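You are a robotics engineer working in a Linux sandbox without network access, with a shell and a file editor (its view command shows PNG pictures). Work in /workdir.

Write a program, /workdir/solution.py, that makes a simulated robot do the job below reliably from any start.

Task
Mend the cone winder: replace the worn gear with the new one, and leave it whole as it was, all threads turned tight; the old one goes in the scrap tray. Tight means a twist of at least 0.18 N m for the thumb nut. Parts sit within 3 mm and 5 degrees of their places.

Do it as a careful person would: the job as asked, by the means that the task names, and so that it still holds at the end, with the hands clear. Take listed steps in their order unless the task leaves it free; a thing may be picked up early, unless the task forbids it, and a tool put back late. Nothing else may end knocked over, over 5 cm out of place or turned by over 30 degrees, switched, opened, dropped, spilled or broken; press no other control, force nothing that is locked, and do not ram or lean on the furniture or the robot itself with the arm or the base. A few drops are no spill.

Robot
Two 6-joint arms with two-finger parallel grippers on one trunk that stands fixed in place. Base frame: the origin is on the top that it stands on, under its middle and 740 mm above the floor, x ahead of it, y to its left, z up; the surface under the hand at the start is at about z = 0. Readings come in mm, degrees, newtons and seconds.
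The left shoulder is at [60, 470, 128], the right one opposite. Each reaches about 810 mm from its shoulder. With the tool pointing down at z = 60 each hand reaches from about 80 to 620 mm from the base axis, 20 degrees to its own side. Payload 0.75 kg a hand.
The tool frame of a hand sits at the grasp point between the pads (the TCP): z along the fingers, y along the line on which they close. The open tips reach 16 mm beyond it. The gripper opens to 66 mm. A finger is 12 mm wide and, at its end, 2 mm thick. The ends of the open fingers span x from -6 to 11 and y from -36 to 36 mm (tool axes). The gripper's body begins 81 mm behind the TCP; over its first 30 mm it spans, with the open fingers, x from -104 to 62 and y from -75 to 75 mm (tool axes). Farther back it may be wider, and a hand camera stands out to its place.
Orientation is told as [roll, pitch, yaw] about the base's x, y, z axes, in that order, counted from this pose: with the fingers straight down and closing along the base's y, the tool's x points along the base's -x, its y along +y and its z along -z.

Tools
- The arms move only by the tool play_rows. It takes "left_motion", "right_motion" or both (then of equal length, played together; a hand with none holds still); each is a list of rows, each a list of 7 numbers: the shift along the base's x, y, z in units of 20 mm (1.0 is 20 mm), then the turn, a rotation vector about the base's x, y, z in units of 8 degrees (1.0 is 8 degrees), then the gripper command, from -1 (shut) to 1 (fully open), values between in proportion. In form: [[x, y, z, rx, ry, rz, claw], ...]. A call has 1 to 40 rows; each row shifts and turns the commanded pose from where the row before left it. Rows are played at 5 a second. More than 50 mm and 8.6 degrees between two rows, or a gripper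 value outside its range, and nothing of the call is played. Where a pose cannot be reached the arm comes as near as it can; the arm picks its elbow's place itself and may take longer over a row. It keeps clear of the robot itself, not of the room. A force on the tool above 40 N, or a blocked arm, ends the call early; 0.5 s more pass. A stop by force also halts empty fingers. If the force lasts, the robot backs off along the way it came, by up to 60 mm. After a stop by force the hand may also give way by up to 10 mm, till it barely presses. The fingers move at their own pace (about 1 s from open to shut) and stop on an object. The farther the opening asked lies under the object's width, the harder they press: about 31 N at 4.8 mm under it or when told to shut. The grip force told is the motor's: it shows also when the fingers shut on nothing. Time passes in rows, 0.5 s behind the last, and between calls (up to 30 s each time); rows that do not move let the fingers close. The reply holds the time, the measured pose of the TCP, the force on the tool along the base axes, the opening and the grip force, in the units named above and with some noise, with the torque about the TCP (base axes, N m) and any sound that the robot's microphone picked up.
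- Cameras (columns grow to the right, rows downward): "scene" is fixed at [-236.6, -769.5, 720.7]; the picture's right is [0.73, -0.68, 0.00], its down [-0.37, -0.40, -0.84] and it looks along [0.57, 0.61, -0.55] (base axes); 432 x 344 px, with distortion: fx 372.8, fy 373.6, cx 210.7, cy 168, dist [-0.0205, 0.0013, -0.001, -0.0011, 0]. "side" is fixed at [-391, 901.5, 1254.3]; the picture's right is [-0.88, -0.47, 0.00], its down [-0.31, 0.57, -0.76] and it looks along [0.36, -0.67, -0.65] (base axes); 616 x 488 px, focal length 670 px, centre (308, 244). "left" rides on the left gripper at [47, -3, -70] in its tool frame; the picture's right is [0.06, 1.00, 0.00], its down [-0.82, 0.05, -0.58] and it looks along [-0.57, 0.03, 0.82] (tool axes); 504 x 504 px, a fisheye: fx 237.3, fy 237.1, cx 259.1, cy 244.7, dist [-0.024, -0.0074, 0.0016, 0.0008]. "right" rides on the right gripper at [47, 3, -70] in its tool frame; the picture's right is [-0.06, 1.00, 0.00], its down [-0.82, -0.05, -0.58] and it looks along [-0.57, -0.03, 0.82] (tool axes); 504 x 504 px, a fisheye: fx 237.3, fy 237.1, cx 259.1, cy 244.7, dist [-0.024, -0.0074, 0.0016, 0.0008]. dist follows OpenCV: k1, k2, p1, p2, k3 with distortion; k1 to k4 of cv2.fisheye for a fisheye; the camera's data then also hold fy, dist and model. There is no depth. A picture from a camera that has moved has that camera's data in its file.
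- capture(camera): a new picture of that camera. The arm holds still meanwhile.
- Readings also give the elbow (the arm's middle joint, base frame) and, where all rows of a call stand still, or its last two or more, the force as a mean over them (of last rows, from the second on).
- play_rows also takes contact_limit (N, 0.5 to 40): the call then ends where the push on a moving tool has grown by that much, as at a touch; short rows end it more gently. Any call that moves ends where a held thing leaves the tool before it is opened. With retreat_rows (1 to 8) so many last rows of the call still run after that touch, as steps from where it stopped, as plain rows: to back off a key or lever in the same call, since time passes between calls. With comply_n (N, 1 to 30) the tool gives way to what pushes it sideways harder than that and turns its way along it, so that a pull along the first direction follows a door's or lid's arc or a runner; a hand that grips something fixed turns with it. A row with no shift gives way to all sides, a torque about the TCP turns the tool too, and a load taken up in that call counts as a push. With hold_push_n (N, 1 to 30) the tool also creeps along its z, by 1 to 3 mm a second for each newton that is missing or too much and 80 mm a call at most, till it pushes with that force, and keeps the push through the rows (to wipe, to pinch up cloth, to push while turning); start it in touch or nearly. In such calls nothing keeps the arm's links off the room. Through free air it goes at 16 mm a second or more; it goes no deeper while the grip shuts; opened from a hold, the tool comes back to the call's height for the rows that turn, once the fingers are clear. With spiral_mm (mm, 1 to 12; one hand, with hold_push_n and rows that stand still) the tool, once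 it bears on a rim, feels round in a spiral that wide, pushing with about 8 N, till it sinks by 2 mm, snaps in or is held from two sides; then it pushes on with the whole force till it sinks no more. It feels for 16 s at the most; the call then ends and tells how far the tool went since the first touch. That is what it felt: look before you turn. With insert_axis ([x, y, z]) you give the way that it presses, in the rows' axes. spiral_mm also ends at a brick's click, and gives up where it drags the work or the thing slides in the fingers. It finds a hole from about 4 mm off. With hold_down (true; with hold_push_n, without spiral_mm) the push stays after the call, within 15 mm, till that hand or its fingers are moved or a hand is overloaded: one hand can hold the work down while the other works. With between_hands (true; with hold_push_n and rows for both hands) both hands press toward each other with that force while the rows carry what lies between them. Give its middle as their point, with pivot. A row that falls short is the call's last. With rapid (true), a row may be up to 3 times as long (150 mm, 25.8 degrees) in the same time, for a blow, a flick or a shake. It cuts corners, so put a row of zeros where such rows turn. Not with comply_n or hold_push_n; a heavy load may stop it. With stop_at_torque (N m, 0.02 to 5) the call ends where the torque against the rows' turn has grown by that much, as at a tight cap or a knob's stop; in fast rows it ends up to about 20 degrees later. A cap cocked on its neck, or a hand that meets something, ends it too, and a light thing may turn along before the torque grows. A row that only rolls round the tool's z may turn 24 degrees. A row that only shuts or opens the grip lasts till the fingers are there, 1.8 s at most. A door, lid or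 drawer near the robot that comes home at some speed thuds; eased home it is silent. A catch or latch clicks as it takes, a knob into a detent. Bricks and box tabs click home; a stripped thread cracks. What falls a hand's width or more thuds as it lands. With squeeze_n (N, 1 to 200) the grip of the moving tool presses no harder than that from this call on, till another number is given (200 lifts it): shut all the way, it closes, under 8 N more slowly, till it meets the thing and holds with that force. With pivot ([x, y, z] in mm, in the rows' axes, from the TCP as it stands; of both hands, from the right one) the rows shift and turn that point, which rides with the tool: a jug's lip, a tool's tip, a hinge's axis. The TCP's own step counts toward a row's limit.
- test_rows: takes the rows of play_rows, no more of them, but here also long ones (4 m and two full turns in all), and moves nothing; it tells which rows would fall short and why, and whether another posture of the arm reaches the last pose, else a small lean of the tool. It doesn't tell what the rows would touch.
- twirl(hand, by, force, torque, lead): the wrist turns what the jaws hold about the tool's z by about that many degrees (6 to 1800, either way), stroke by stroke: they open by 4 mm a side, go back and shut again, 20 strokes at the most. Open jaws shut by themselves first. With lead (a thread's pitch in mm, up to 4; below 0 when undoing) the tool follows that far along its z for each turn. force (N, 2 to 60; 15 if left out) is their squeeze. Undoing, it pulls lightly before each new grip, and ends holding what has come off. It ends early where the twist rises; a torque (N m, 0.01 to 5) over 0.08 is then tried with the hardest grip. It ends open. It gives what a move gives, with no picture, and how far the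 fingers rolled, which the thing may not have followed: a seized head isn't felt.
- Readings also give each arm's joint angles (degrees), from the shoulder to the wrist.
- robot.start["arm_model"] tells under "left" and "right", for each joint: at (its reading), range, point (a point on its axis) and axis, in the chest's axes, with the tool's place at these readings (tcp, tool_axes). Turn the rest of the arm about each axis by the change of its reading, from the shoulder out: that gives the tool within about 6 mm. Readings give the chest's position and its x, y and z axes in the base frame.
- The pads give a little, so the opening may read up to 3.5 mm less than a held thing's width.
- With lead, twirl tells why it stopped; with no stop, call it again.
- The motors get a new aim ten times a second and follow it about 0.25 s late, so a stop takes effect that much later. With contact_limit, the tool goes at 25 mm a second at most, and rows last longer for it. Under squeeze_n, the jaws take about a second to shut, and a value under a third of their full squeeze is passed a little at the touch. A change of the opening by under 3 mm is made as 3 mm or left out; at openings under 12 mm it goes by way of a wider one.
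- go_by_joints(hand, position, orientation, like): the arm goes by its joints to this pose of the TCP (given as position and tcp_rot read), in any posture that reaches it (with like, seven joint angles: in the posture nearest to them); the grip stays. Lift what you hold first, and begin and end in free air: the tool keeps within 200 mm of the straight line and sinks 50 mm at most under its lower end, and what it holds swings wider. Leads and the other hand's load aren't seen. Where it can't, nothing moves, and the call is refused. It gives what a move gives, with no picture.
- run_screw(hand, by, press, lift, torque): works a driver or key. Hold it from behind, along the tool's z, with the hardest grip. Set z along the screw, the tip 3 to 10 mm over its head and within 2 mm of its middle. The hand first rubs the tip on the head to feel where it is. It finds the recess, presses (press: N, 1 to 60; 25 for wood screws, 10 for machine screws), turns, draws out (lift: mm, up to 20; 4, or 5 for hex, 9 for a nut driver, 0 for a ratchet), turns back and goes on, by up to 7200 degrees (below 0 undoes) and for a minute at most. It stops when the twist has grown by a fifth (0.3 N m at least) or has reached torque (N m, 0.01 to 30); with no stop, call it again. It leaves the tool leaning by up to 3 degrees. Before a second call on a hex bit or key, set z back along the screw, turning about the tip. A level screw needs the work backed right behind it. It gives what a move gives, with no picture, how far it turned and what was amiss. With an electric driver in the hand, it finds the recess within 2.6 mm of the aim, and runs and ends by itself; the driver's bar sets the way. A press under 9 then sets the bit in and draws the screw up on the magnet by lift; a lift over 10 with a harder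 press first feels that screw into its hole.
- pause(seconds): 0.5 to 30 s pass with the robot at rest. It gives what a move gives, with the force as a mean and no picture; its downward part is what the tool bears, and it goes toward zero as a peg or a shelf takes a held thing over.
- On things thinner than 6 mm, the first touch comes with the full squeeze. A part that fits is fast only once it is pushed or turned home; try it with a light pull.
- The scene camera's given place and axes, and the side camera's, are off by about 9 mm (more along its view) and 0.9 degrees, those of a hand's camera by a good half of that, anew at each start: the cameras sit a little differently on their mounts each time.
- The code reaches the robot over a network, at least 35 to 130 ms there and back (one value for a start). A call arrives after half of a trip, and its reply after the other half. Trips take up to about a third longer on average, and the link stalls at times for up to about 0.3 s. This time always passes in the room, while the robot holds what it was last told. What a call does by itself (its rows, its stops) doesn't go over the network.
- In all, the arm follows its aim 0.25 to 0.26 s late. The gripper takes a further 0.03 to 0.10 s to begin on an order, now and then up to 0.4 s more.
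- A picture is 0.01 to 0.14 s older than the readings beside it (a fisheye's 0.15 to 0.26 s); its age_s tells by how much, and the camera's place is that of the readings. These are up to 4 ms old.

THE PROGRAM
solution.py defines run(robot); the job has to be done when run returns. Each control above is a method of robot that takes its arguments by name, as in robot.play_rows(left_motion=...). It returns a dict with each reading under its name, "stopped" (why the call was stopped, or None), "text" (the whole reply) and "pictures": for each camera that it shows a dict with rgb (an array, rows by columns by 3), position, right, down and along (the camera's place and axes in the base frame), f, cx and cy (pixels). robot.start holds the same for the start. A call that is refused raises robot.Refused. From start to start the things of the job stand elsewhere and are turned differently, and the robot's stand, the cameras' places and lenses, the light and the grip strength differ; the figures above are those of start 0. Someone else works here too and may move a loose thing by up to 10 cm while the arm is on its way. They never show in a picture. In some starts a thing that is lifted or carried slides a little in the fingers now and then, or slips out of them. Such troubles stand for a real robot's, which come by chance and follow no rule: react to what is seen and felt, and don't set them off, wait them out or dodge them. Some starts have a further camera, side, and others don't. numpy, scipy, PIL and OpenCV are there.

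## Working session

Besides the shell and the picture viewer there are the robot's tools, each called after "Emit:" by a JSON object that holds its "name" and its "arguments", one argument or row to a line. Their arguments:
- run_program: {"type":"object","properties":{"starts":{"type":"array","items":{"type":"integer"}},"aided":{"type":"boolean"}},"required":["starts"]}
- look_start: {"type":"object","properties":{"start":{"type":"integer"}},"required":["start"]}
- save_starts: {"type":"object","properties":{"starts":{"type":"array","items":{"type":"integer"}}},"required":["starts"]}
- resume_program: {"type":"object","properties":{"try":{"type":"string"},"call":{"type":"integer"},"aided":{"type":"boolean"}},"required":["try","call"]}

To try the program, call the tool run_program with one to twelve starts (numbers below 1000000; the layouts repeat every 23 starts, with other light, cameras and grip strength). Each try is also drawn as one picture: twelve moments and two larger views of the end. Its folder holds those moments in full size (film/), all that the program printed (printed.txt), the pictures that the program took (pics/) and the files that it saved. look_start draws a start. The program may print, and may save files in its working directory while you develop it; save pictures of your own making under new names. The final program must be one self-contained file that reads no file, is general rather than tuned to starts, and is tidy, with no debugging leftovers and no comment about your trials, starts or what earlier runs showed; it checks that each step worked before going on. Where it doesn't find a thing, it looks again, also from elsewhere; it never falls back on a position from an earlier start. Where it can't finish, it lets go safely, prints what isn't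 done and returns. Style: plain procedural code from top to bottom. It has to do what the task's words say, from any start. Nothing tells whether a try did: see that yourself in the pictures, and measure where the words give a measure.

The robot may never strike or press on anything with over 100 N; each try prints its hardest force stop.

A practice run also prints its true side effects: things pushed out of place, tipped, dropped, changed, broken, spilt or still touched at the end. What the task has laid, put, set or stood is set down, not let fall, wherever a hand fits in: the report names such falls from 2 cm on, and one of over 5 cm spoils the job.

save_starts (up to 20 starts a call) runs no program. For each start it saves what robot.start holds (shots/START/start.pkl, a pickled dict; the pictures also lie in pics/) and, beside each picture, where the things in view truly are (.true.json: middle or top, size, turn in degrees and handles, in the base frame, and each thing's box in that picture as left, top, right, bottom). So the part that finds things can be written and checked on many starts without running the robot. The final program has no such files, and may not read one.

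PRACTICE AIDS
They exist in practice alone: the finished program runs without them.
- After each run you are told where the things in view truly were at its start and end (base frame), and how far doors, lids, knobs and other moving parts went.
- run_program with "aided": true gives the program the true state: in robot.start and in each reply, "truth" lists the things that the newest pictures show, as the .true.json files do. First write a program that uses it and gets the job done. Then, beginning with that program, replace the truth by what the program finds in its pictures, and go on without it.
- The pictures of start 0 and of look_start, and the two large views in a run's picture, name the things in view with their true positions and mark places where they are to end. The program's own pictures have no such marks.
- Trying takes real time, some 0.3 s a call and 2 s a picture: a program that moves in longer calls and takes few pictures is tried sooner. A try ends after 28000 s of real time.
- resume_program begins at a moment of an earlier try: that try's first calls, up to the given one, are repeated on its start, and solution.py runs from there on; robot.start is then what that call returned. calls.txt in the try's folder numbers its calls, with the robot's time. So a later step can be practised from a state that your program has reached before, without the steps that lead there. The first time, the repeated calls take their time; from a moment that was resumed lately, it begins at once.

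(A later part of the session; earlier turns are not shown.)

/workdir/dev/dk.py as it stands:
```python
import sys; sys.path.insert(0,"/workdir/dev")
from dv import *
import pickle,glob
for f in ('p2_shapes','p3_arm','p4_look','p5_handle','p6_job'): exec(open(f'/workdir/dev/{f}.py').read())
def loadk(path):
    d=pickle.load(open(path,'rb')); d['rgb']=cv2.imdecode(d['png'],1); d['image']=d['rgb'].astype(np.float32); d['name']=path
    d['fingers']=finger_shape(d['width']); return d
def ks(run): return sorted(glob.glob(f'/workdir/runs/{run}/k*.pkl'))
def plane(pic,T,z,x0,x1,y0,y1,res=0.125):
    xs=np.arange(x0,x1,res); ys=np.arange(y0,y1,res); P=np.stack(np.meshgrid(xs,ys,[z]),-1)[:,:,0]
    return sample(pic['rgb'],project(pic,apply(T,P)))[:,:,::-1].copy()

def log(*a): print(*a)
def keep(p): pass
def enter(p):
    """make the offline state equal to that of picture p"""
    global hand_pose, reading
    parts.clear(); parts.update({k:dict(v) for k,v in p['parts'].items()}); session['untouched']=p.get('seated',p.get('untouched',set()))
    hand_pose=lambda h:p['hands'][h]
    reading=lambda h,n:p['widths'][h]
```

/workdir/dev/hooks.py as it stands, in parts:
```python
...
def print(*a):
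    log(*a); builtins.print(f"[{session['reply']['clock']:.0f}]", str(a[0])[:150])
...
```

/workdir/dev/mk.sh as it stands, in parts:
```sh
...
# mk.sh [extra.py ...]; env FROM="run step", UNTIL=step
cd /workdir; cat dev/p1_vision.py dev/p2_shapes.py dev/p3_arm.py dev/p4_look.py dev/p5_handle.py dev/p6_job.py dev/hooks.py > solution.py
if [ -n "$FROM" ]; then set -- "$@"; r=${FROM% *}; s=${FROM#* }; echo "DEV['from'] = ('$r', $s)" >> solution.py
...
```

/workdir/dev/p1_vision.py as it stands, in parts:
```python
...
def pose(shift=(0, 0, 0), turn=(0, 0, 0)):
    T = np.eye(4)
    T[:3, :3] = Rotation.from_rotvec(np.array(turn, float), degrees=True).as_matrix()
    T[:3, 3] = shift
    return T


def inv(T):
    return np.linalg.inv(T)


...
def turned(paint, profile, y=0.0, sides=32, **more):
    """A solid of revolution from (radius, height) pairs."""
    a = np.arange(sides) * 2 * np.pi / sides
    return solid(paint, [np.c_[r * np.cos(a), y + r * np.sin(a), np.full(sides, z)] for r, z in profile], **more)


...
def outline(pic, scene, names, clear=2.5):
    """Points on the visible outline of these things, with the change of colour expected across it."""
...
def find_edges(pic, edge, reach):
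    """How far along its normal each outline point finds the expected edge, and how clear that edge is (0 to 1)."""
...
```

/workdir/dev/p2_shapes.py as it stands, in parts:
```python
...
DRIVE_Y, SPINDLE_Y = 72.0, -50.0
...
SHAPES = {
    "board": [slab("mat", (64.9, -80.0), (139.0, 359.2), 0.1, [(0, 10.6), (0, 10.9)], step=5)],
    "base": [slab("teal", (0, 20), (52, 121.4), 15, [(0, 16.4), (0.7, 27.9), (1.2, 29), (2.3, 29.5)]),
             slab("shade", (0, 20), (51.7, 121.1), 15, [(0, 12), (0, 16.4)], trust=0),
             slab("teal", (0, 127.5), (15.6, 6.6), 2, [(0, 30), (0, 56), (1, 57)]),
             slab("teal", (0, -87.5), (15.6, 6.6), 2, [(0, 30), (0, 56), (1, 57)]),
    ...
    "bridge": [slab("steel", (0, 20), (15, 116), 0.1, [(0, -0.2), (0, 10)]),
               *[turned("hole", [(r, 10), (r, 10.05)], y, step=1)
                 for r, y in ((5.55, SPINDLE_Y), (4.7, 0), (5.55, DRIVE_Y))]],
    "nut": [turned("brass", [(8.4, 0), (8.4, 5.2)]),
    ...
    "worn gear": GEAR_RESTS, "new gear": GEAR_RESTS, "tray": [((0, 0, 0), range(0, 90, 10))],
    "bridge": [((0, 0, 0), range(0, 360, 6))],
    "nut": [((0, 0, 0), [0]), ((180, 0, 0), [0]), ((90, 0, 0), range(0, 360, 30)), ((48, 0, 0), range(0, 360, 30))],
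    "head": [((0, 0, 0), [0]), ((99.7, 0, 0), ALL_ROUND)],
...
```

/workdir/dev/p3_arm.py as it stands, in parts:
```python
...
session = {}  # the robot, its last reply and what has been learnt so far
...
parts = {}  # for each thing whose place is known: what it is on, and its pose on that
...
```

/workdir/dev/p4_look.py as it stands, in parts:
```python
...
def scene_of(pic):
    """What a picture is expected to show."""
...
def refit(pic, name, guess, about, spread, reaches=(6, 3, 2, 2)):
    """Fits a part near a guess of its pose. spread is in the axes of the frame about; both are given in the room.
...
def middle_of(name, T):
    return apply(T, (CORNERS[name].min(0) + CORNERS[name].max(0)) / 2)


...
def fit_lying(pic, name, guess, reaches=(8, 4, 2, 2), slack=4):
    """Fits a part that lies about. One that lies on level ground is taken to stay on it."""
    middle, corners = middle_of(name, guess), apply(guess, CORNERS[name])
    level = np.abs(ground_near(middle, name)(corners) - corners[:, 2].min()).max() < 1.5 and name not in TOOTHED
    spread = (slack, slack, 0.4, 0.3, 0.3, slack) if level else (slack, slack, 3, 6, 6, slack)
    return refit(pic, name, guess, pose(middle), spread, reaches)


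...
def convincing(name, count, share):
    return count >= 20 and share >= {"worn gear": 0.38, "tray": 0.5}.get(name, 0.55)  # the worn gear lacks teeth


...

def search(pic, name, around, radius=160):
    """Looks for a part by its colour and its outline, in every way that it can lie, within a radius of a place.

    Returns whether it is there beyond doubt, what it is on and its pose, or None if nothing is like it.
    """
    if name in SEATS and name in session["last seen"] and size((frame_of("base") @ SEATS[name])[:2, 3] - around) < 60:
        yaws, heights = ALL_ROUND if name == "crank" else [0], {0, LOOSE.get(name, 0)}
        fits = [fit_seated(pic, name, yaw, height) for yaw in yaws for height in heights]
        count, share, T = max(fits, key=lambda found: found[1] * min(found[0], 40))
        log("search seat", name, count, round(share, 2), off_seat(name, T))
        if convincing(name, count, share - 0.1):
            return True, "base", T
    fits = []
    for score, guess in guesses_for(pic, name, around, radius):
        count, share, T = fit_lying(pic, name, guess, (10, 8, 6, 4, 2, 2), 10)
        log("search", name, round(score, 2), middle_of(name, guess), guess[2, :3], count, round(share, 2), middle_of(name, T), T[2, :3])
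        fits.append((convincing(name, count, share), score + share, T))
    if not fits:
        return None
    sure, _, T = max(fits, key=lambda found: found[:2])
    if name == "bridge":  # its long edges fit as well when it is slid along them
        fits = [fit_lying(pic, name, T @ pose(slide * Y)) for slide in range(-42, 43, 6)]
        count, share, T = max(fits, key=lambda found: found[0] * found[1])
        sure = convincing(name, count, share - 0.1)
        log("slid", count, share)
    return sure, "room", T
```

View /workdir/v/a1.png

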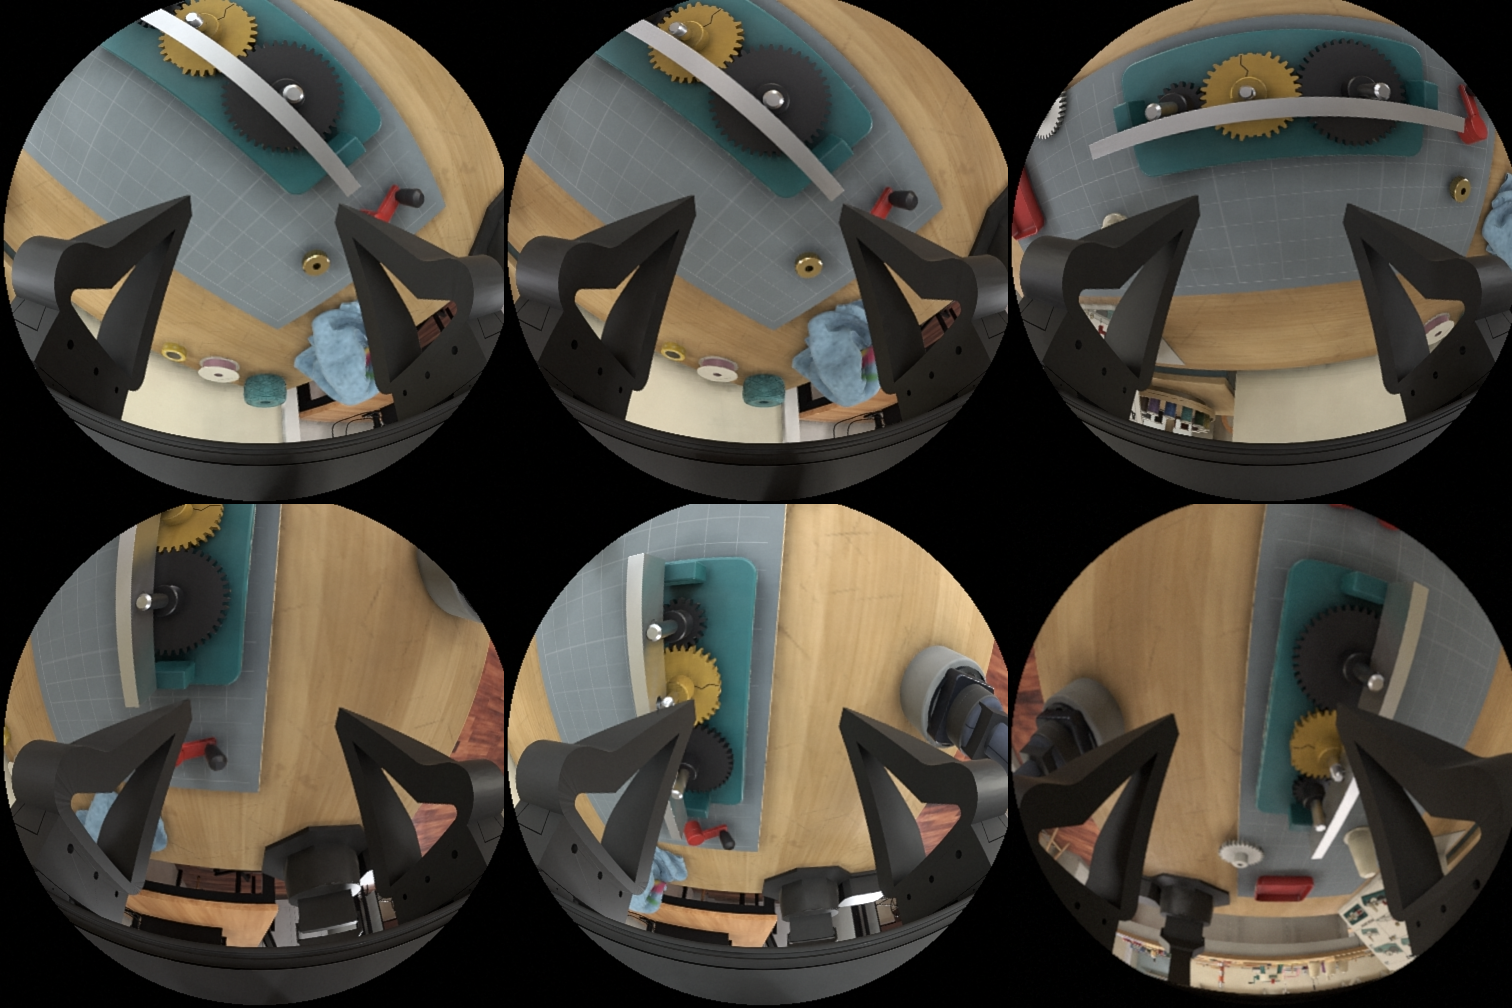

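```bash
cd /workdir && grep -l "search bridge\|seat bridge" runs/*/log.txt; grep -h "slid \|confirm bridge\|seat bridge" $(grep -l "search bridge\|seat bridge" runs/*/log.txt | grep -v 602) | cut -c1-120; cat dev/drop.py; cat runs/051*/printed.txt
```

```text
runs/040_start1/log.txt
runs/043_start113/log.txt
runs/050_start324/log.txt
runs/053_start602/log.txt
[421] search seat bridge 160 1.0 [-0.54  0.01  0.09  0.07 -0.43 -0.03]
[491] confirm bridge 158 0.68 [-2.17  9.43 83.45] [17.69 -0.16 54.5 ] [-4.22 -2.43  3.73 -1.26  1.84 -0.66]
[495] confirm bridge 148 0.53 [-2.09  8.07 84.89] [17.55  1.69 54.52] [ 0.08 -1.35  1.44 -1.71 -0.14  0.71]
[511] search seat bridge 0 0.0 [-0.  0.  0.  0.  0.  0.]
[519] confirm bridge 230 0.79 [-3.57  4.37 80.59] [14.18 -1.42 55.5 ] [-1.19  0.84  3.09 -2.21 -1.77 -0.1 ]
[521] confirm bridge 225 0.82 [-2.27  3.42 82.95] [10.81 -0.67 56.27] [ 1.3  -0.95  2.36 -0.73 -3.46  0.19]
[645] slid 283 1.0
[652] confirm bridge 281 0.97 [143.62 100.7   11.2 ] [ 0.   -0.02 57.3 ] [ 0.02 -0.23  0.12  0.02  0.    0.  ]
[654] confirm bridge 276 1.0 [143.58 100.71  11.31] [ 0.   0.  57.3] [-0.04  0.02  0.11 -0.03  0.    0.04]
[576] slid 289 0.996551724137931
[585] confirm bridge 297 0.99 [144.6  100.83  11.31] [-0.    0.01 57.3 ] [ 0.4   0.22  0.06 -0.01 -0.    0.03]
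[588] confirm bridge 287 1.0 [144.34 100.83  11.4 ] [ 0.    0.01 57.3 ] [-0.27  0.01  0.09 -0.01  0.   -0.  ]
import zlib
_follow = follow
def follow(hand, poses, **options):
    if "plan" not in DEV:
        rng = np.random.default_rng(zlib.crc32(session["robot"].start["pictures"]["left"]["rgb"].tobytes()))
        DEV["plan"] = DEV.get("given") or {int(s): float(np.exp(rng.uniform(np.log(15), np.log(260)))) for s in rng.choice(range(4, 14), DEV.get("drops", 3), replace=False)}
        log("PLAN", DEV["plan"])
    step = DEV["step"]
    if load_of(hand) and step in DEV["plan"] and not has_dropped(hand) and not (step in (8, 9) and hand == "left"):
        at = hand_pose(hand)
        for n, T in enumerate(poses):
            DEV["plan"][step] -= size(T[:3, 3] - at[:3, 3]); at = T
            if DEV["plan"][step] < 0:
                del DEV["plan"][step]
                _follow(hand, poses[:n + 1], **options)
                name = load_of(hand); log("DROP", name, middle_of(name, frame_of(name)))
                set_opening(hand, 66); set_opening(hand, 0); truth(name.split()[0] if "gear" in name else name)
                return _follow(hand, poses[n:], **options)
    return _follow(hand, poses, **options)
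Mishap: the left arm was stopped (stopped in row 8 (left hand): the held thing left the tool; the commanded pose is now the measured one)
Mishap: the worn gear is not seen in the tray
The cone winder is mended, and the worn gear is in the scrap tray.
Looking from elsewhere, as the left hand has no clear way
Looking from elsewhere, as the left hand has no clear way
Looking from elsewhere, as the left hand has no clear way
Stopped, as the worn gear was not found. Not done: check the tray and take the hands away.
Mishap: the bridge does not go down
The cone winder is mended, and the worn gear is in the scrap tray.
The cone winder is mended, and the worn gear is in the scrap tray.
The cone winder is mended, and the worn gear is in the scrap tray.
Mishap: the bridge does not go down
The cone winder is mended, and the worn gear is in the scrap tray.
Mishap: the left arm was stopped on its way (stopped in row 1 (left hand): the held thing left the tool; the commanded pose is now the measured one)
The cone winder is mended, and the worn gear is in the scrap tray.
Mishap: the left arm was stopped on its way (stopped in row 7 (left hand): the held thing left the tool; the commanded pose is now the measured one)
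The cone winder is mended, and the worn gear is in the scrap tray.
Mishap: the bridge does not go down
Mishap: the left arm was stopped on its way (stopped in row 6 (left hand): the held thing left the tool; the commanded pose is now the measured one)
Mishap: the left arm was stopped on its way (stopped in row 8 (left hand): the held thing left the tool; the commanded pose is now the measured one)
Mishap: the nut has turned in the fingers
The cone winder is mended, and the worn gear is in the scrap tray.
The cone winder is mended, and the worn gear is in the scrap tray.
The cone winder is mended, and the worn gear is in the scrap tray.
The cone winder is mended, and the worn gear is in the scrap tray.
```

```bash
cd /workdir && nproc && python3 - <<'E'
p='dev/p2_shapes.py'; s=open(p).read()
old='''    "bridge": [((0, 0, 0), range(0, 360, 6))],
'''
new='''    "bridge": [((0, 0, 0), range(0, 180, 6)), ((0, 90, 0), range(0, 180, 4))],
'''
assert old in s; s=s.replace(old,new)
old='''               *[turned("hole", [(r, 10), (r, 10.05)], y, step=1)
                 for r, y in ((5.55, SPINDLE_Y), (4.7, 0), (5.55, DRIVE_Y))]],'''
new='''               *[turned("hole", [(r, z), (r, z + 0.05)], y, step=1)
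                 for r, y in ((5.55, SPINDLE_Y), (4.7, 0), (5.55, DRIVE_Y)) for z in (-0.25, 10)]],'''
assert old in s; s=s.replace(old,new); open(p,'w').write(s)
p='dev/p4_look.py'; s=open(p).read()
old=s[s.index('    sure, _, T = max(fits, key=lambda found: found[:2])'):]
new='''    sure, _, T = max(fits, key=lambda found: found[:2])
    if name == "bridge":
        count, share, T = fit_bridge(pic, T)
        sure = convincing(name, count, share - 0.22)
        log("slid", count, share, middle_of(name, T), T[:3, 1], T[:3, 2])
    return sure, "room", T
'''
s=s.replace(old,new)
new='''def fit_bridge(pic, guess):
    """Fits the bridge near a guess. Its long edges fit about as well when it is rolled round them, slid along them or
    turned end for end, so it is left to its holes and its ends to tell."""
    middle, slid = pose(middle_of("bridge", np.eye(4))), []
    for roll in range(-80, 81, 20):
        T = guess @ middle @ pose(turn=roll * Y)
        T = refit(pic, "bridge", T @ inv(middle), T, (6, 0.1, 10, 4, 3, 4), (14, 8, 4, 2))[2] @ middle
        slid += [T @ pose(slide * Y, yaw * Z) @ inv(middle) for slide in range(-80, 81, 4) for yaw in (0, 180)]
    scene = scene_of(pic)

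    def clarity(T):
        edge = outline(pic, {**scene, "bridge": (SHAPES["bridge"], pic["room"] @ T)}, ["bridge"])
        return find_edges(pic, edge, 5)[1].sum() / (len(edge["points"]) + 20) if len(edge["points"]) else 0

    fits = [fit_lying(pic, "bridge", T) for T in sorted(slid, key=clarity)[-10:]]
    return max(fits, key=lambda found: found[0] * found[1] ** 3)


def search('''
s=s.replace('def search(',new); open(p,'w').write(s)
E
cd dev && cat > e23.py <<'E'
from dk import *
import time
np.set_printoptions(precision=1, suppress=True, linewidth=200)
def log(*a): pass
run=sys.argv[1]
K={int(k.split('_')[-1][:-4]):k for k in ks(run)}
for i in eval(sys.argv[2]):
    p=loadk(K[i]); enter(p); parts.pop('bridge',None); session['last seen']={}
    t=time.time(); cam=inv(p['room']); place=(p['hands'][p['hand']]@pose((35,0,0)))[:2,3]
    r=search(p,'bridge',place)
    if r is None: print(i,'none',place); continue
    T=r[2]; c,s,_=fit_lying(p,'bridge',T)
    print(i,round(time.time()-t,1),place,r[0],c,round(s,2),middle_of('bridge',T),'y',T[:3,1]*57.3,'roll',round(np.degrees(np.arctan2(T[0,2],T[2,2]))),flush=True)
E
(python3 e23.py 053_start602 "range(31,41)" > /tmp/a.txt &  python3 e23.py 053_start602 "range(51,61)" > /tmp/b.txt & python3 e23.py 053_start602 "range(61,73)" > /tmp/c.txt & wait); cat /tmp/a.txt /tmp/b.txt /tmp/c.txt
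```

```text
2
Still running in the background as job /tmp/bash_jobs.1000/fcc838e3d32b (pid 4775).
```

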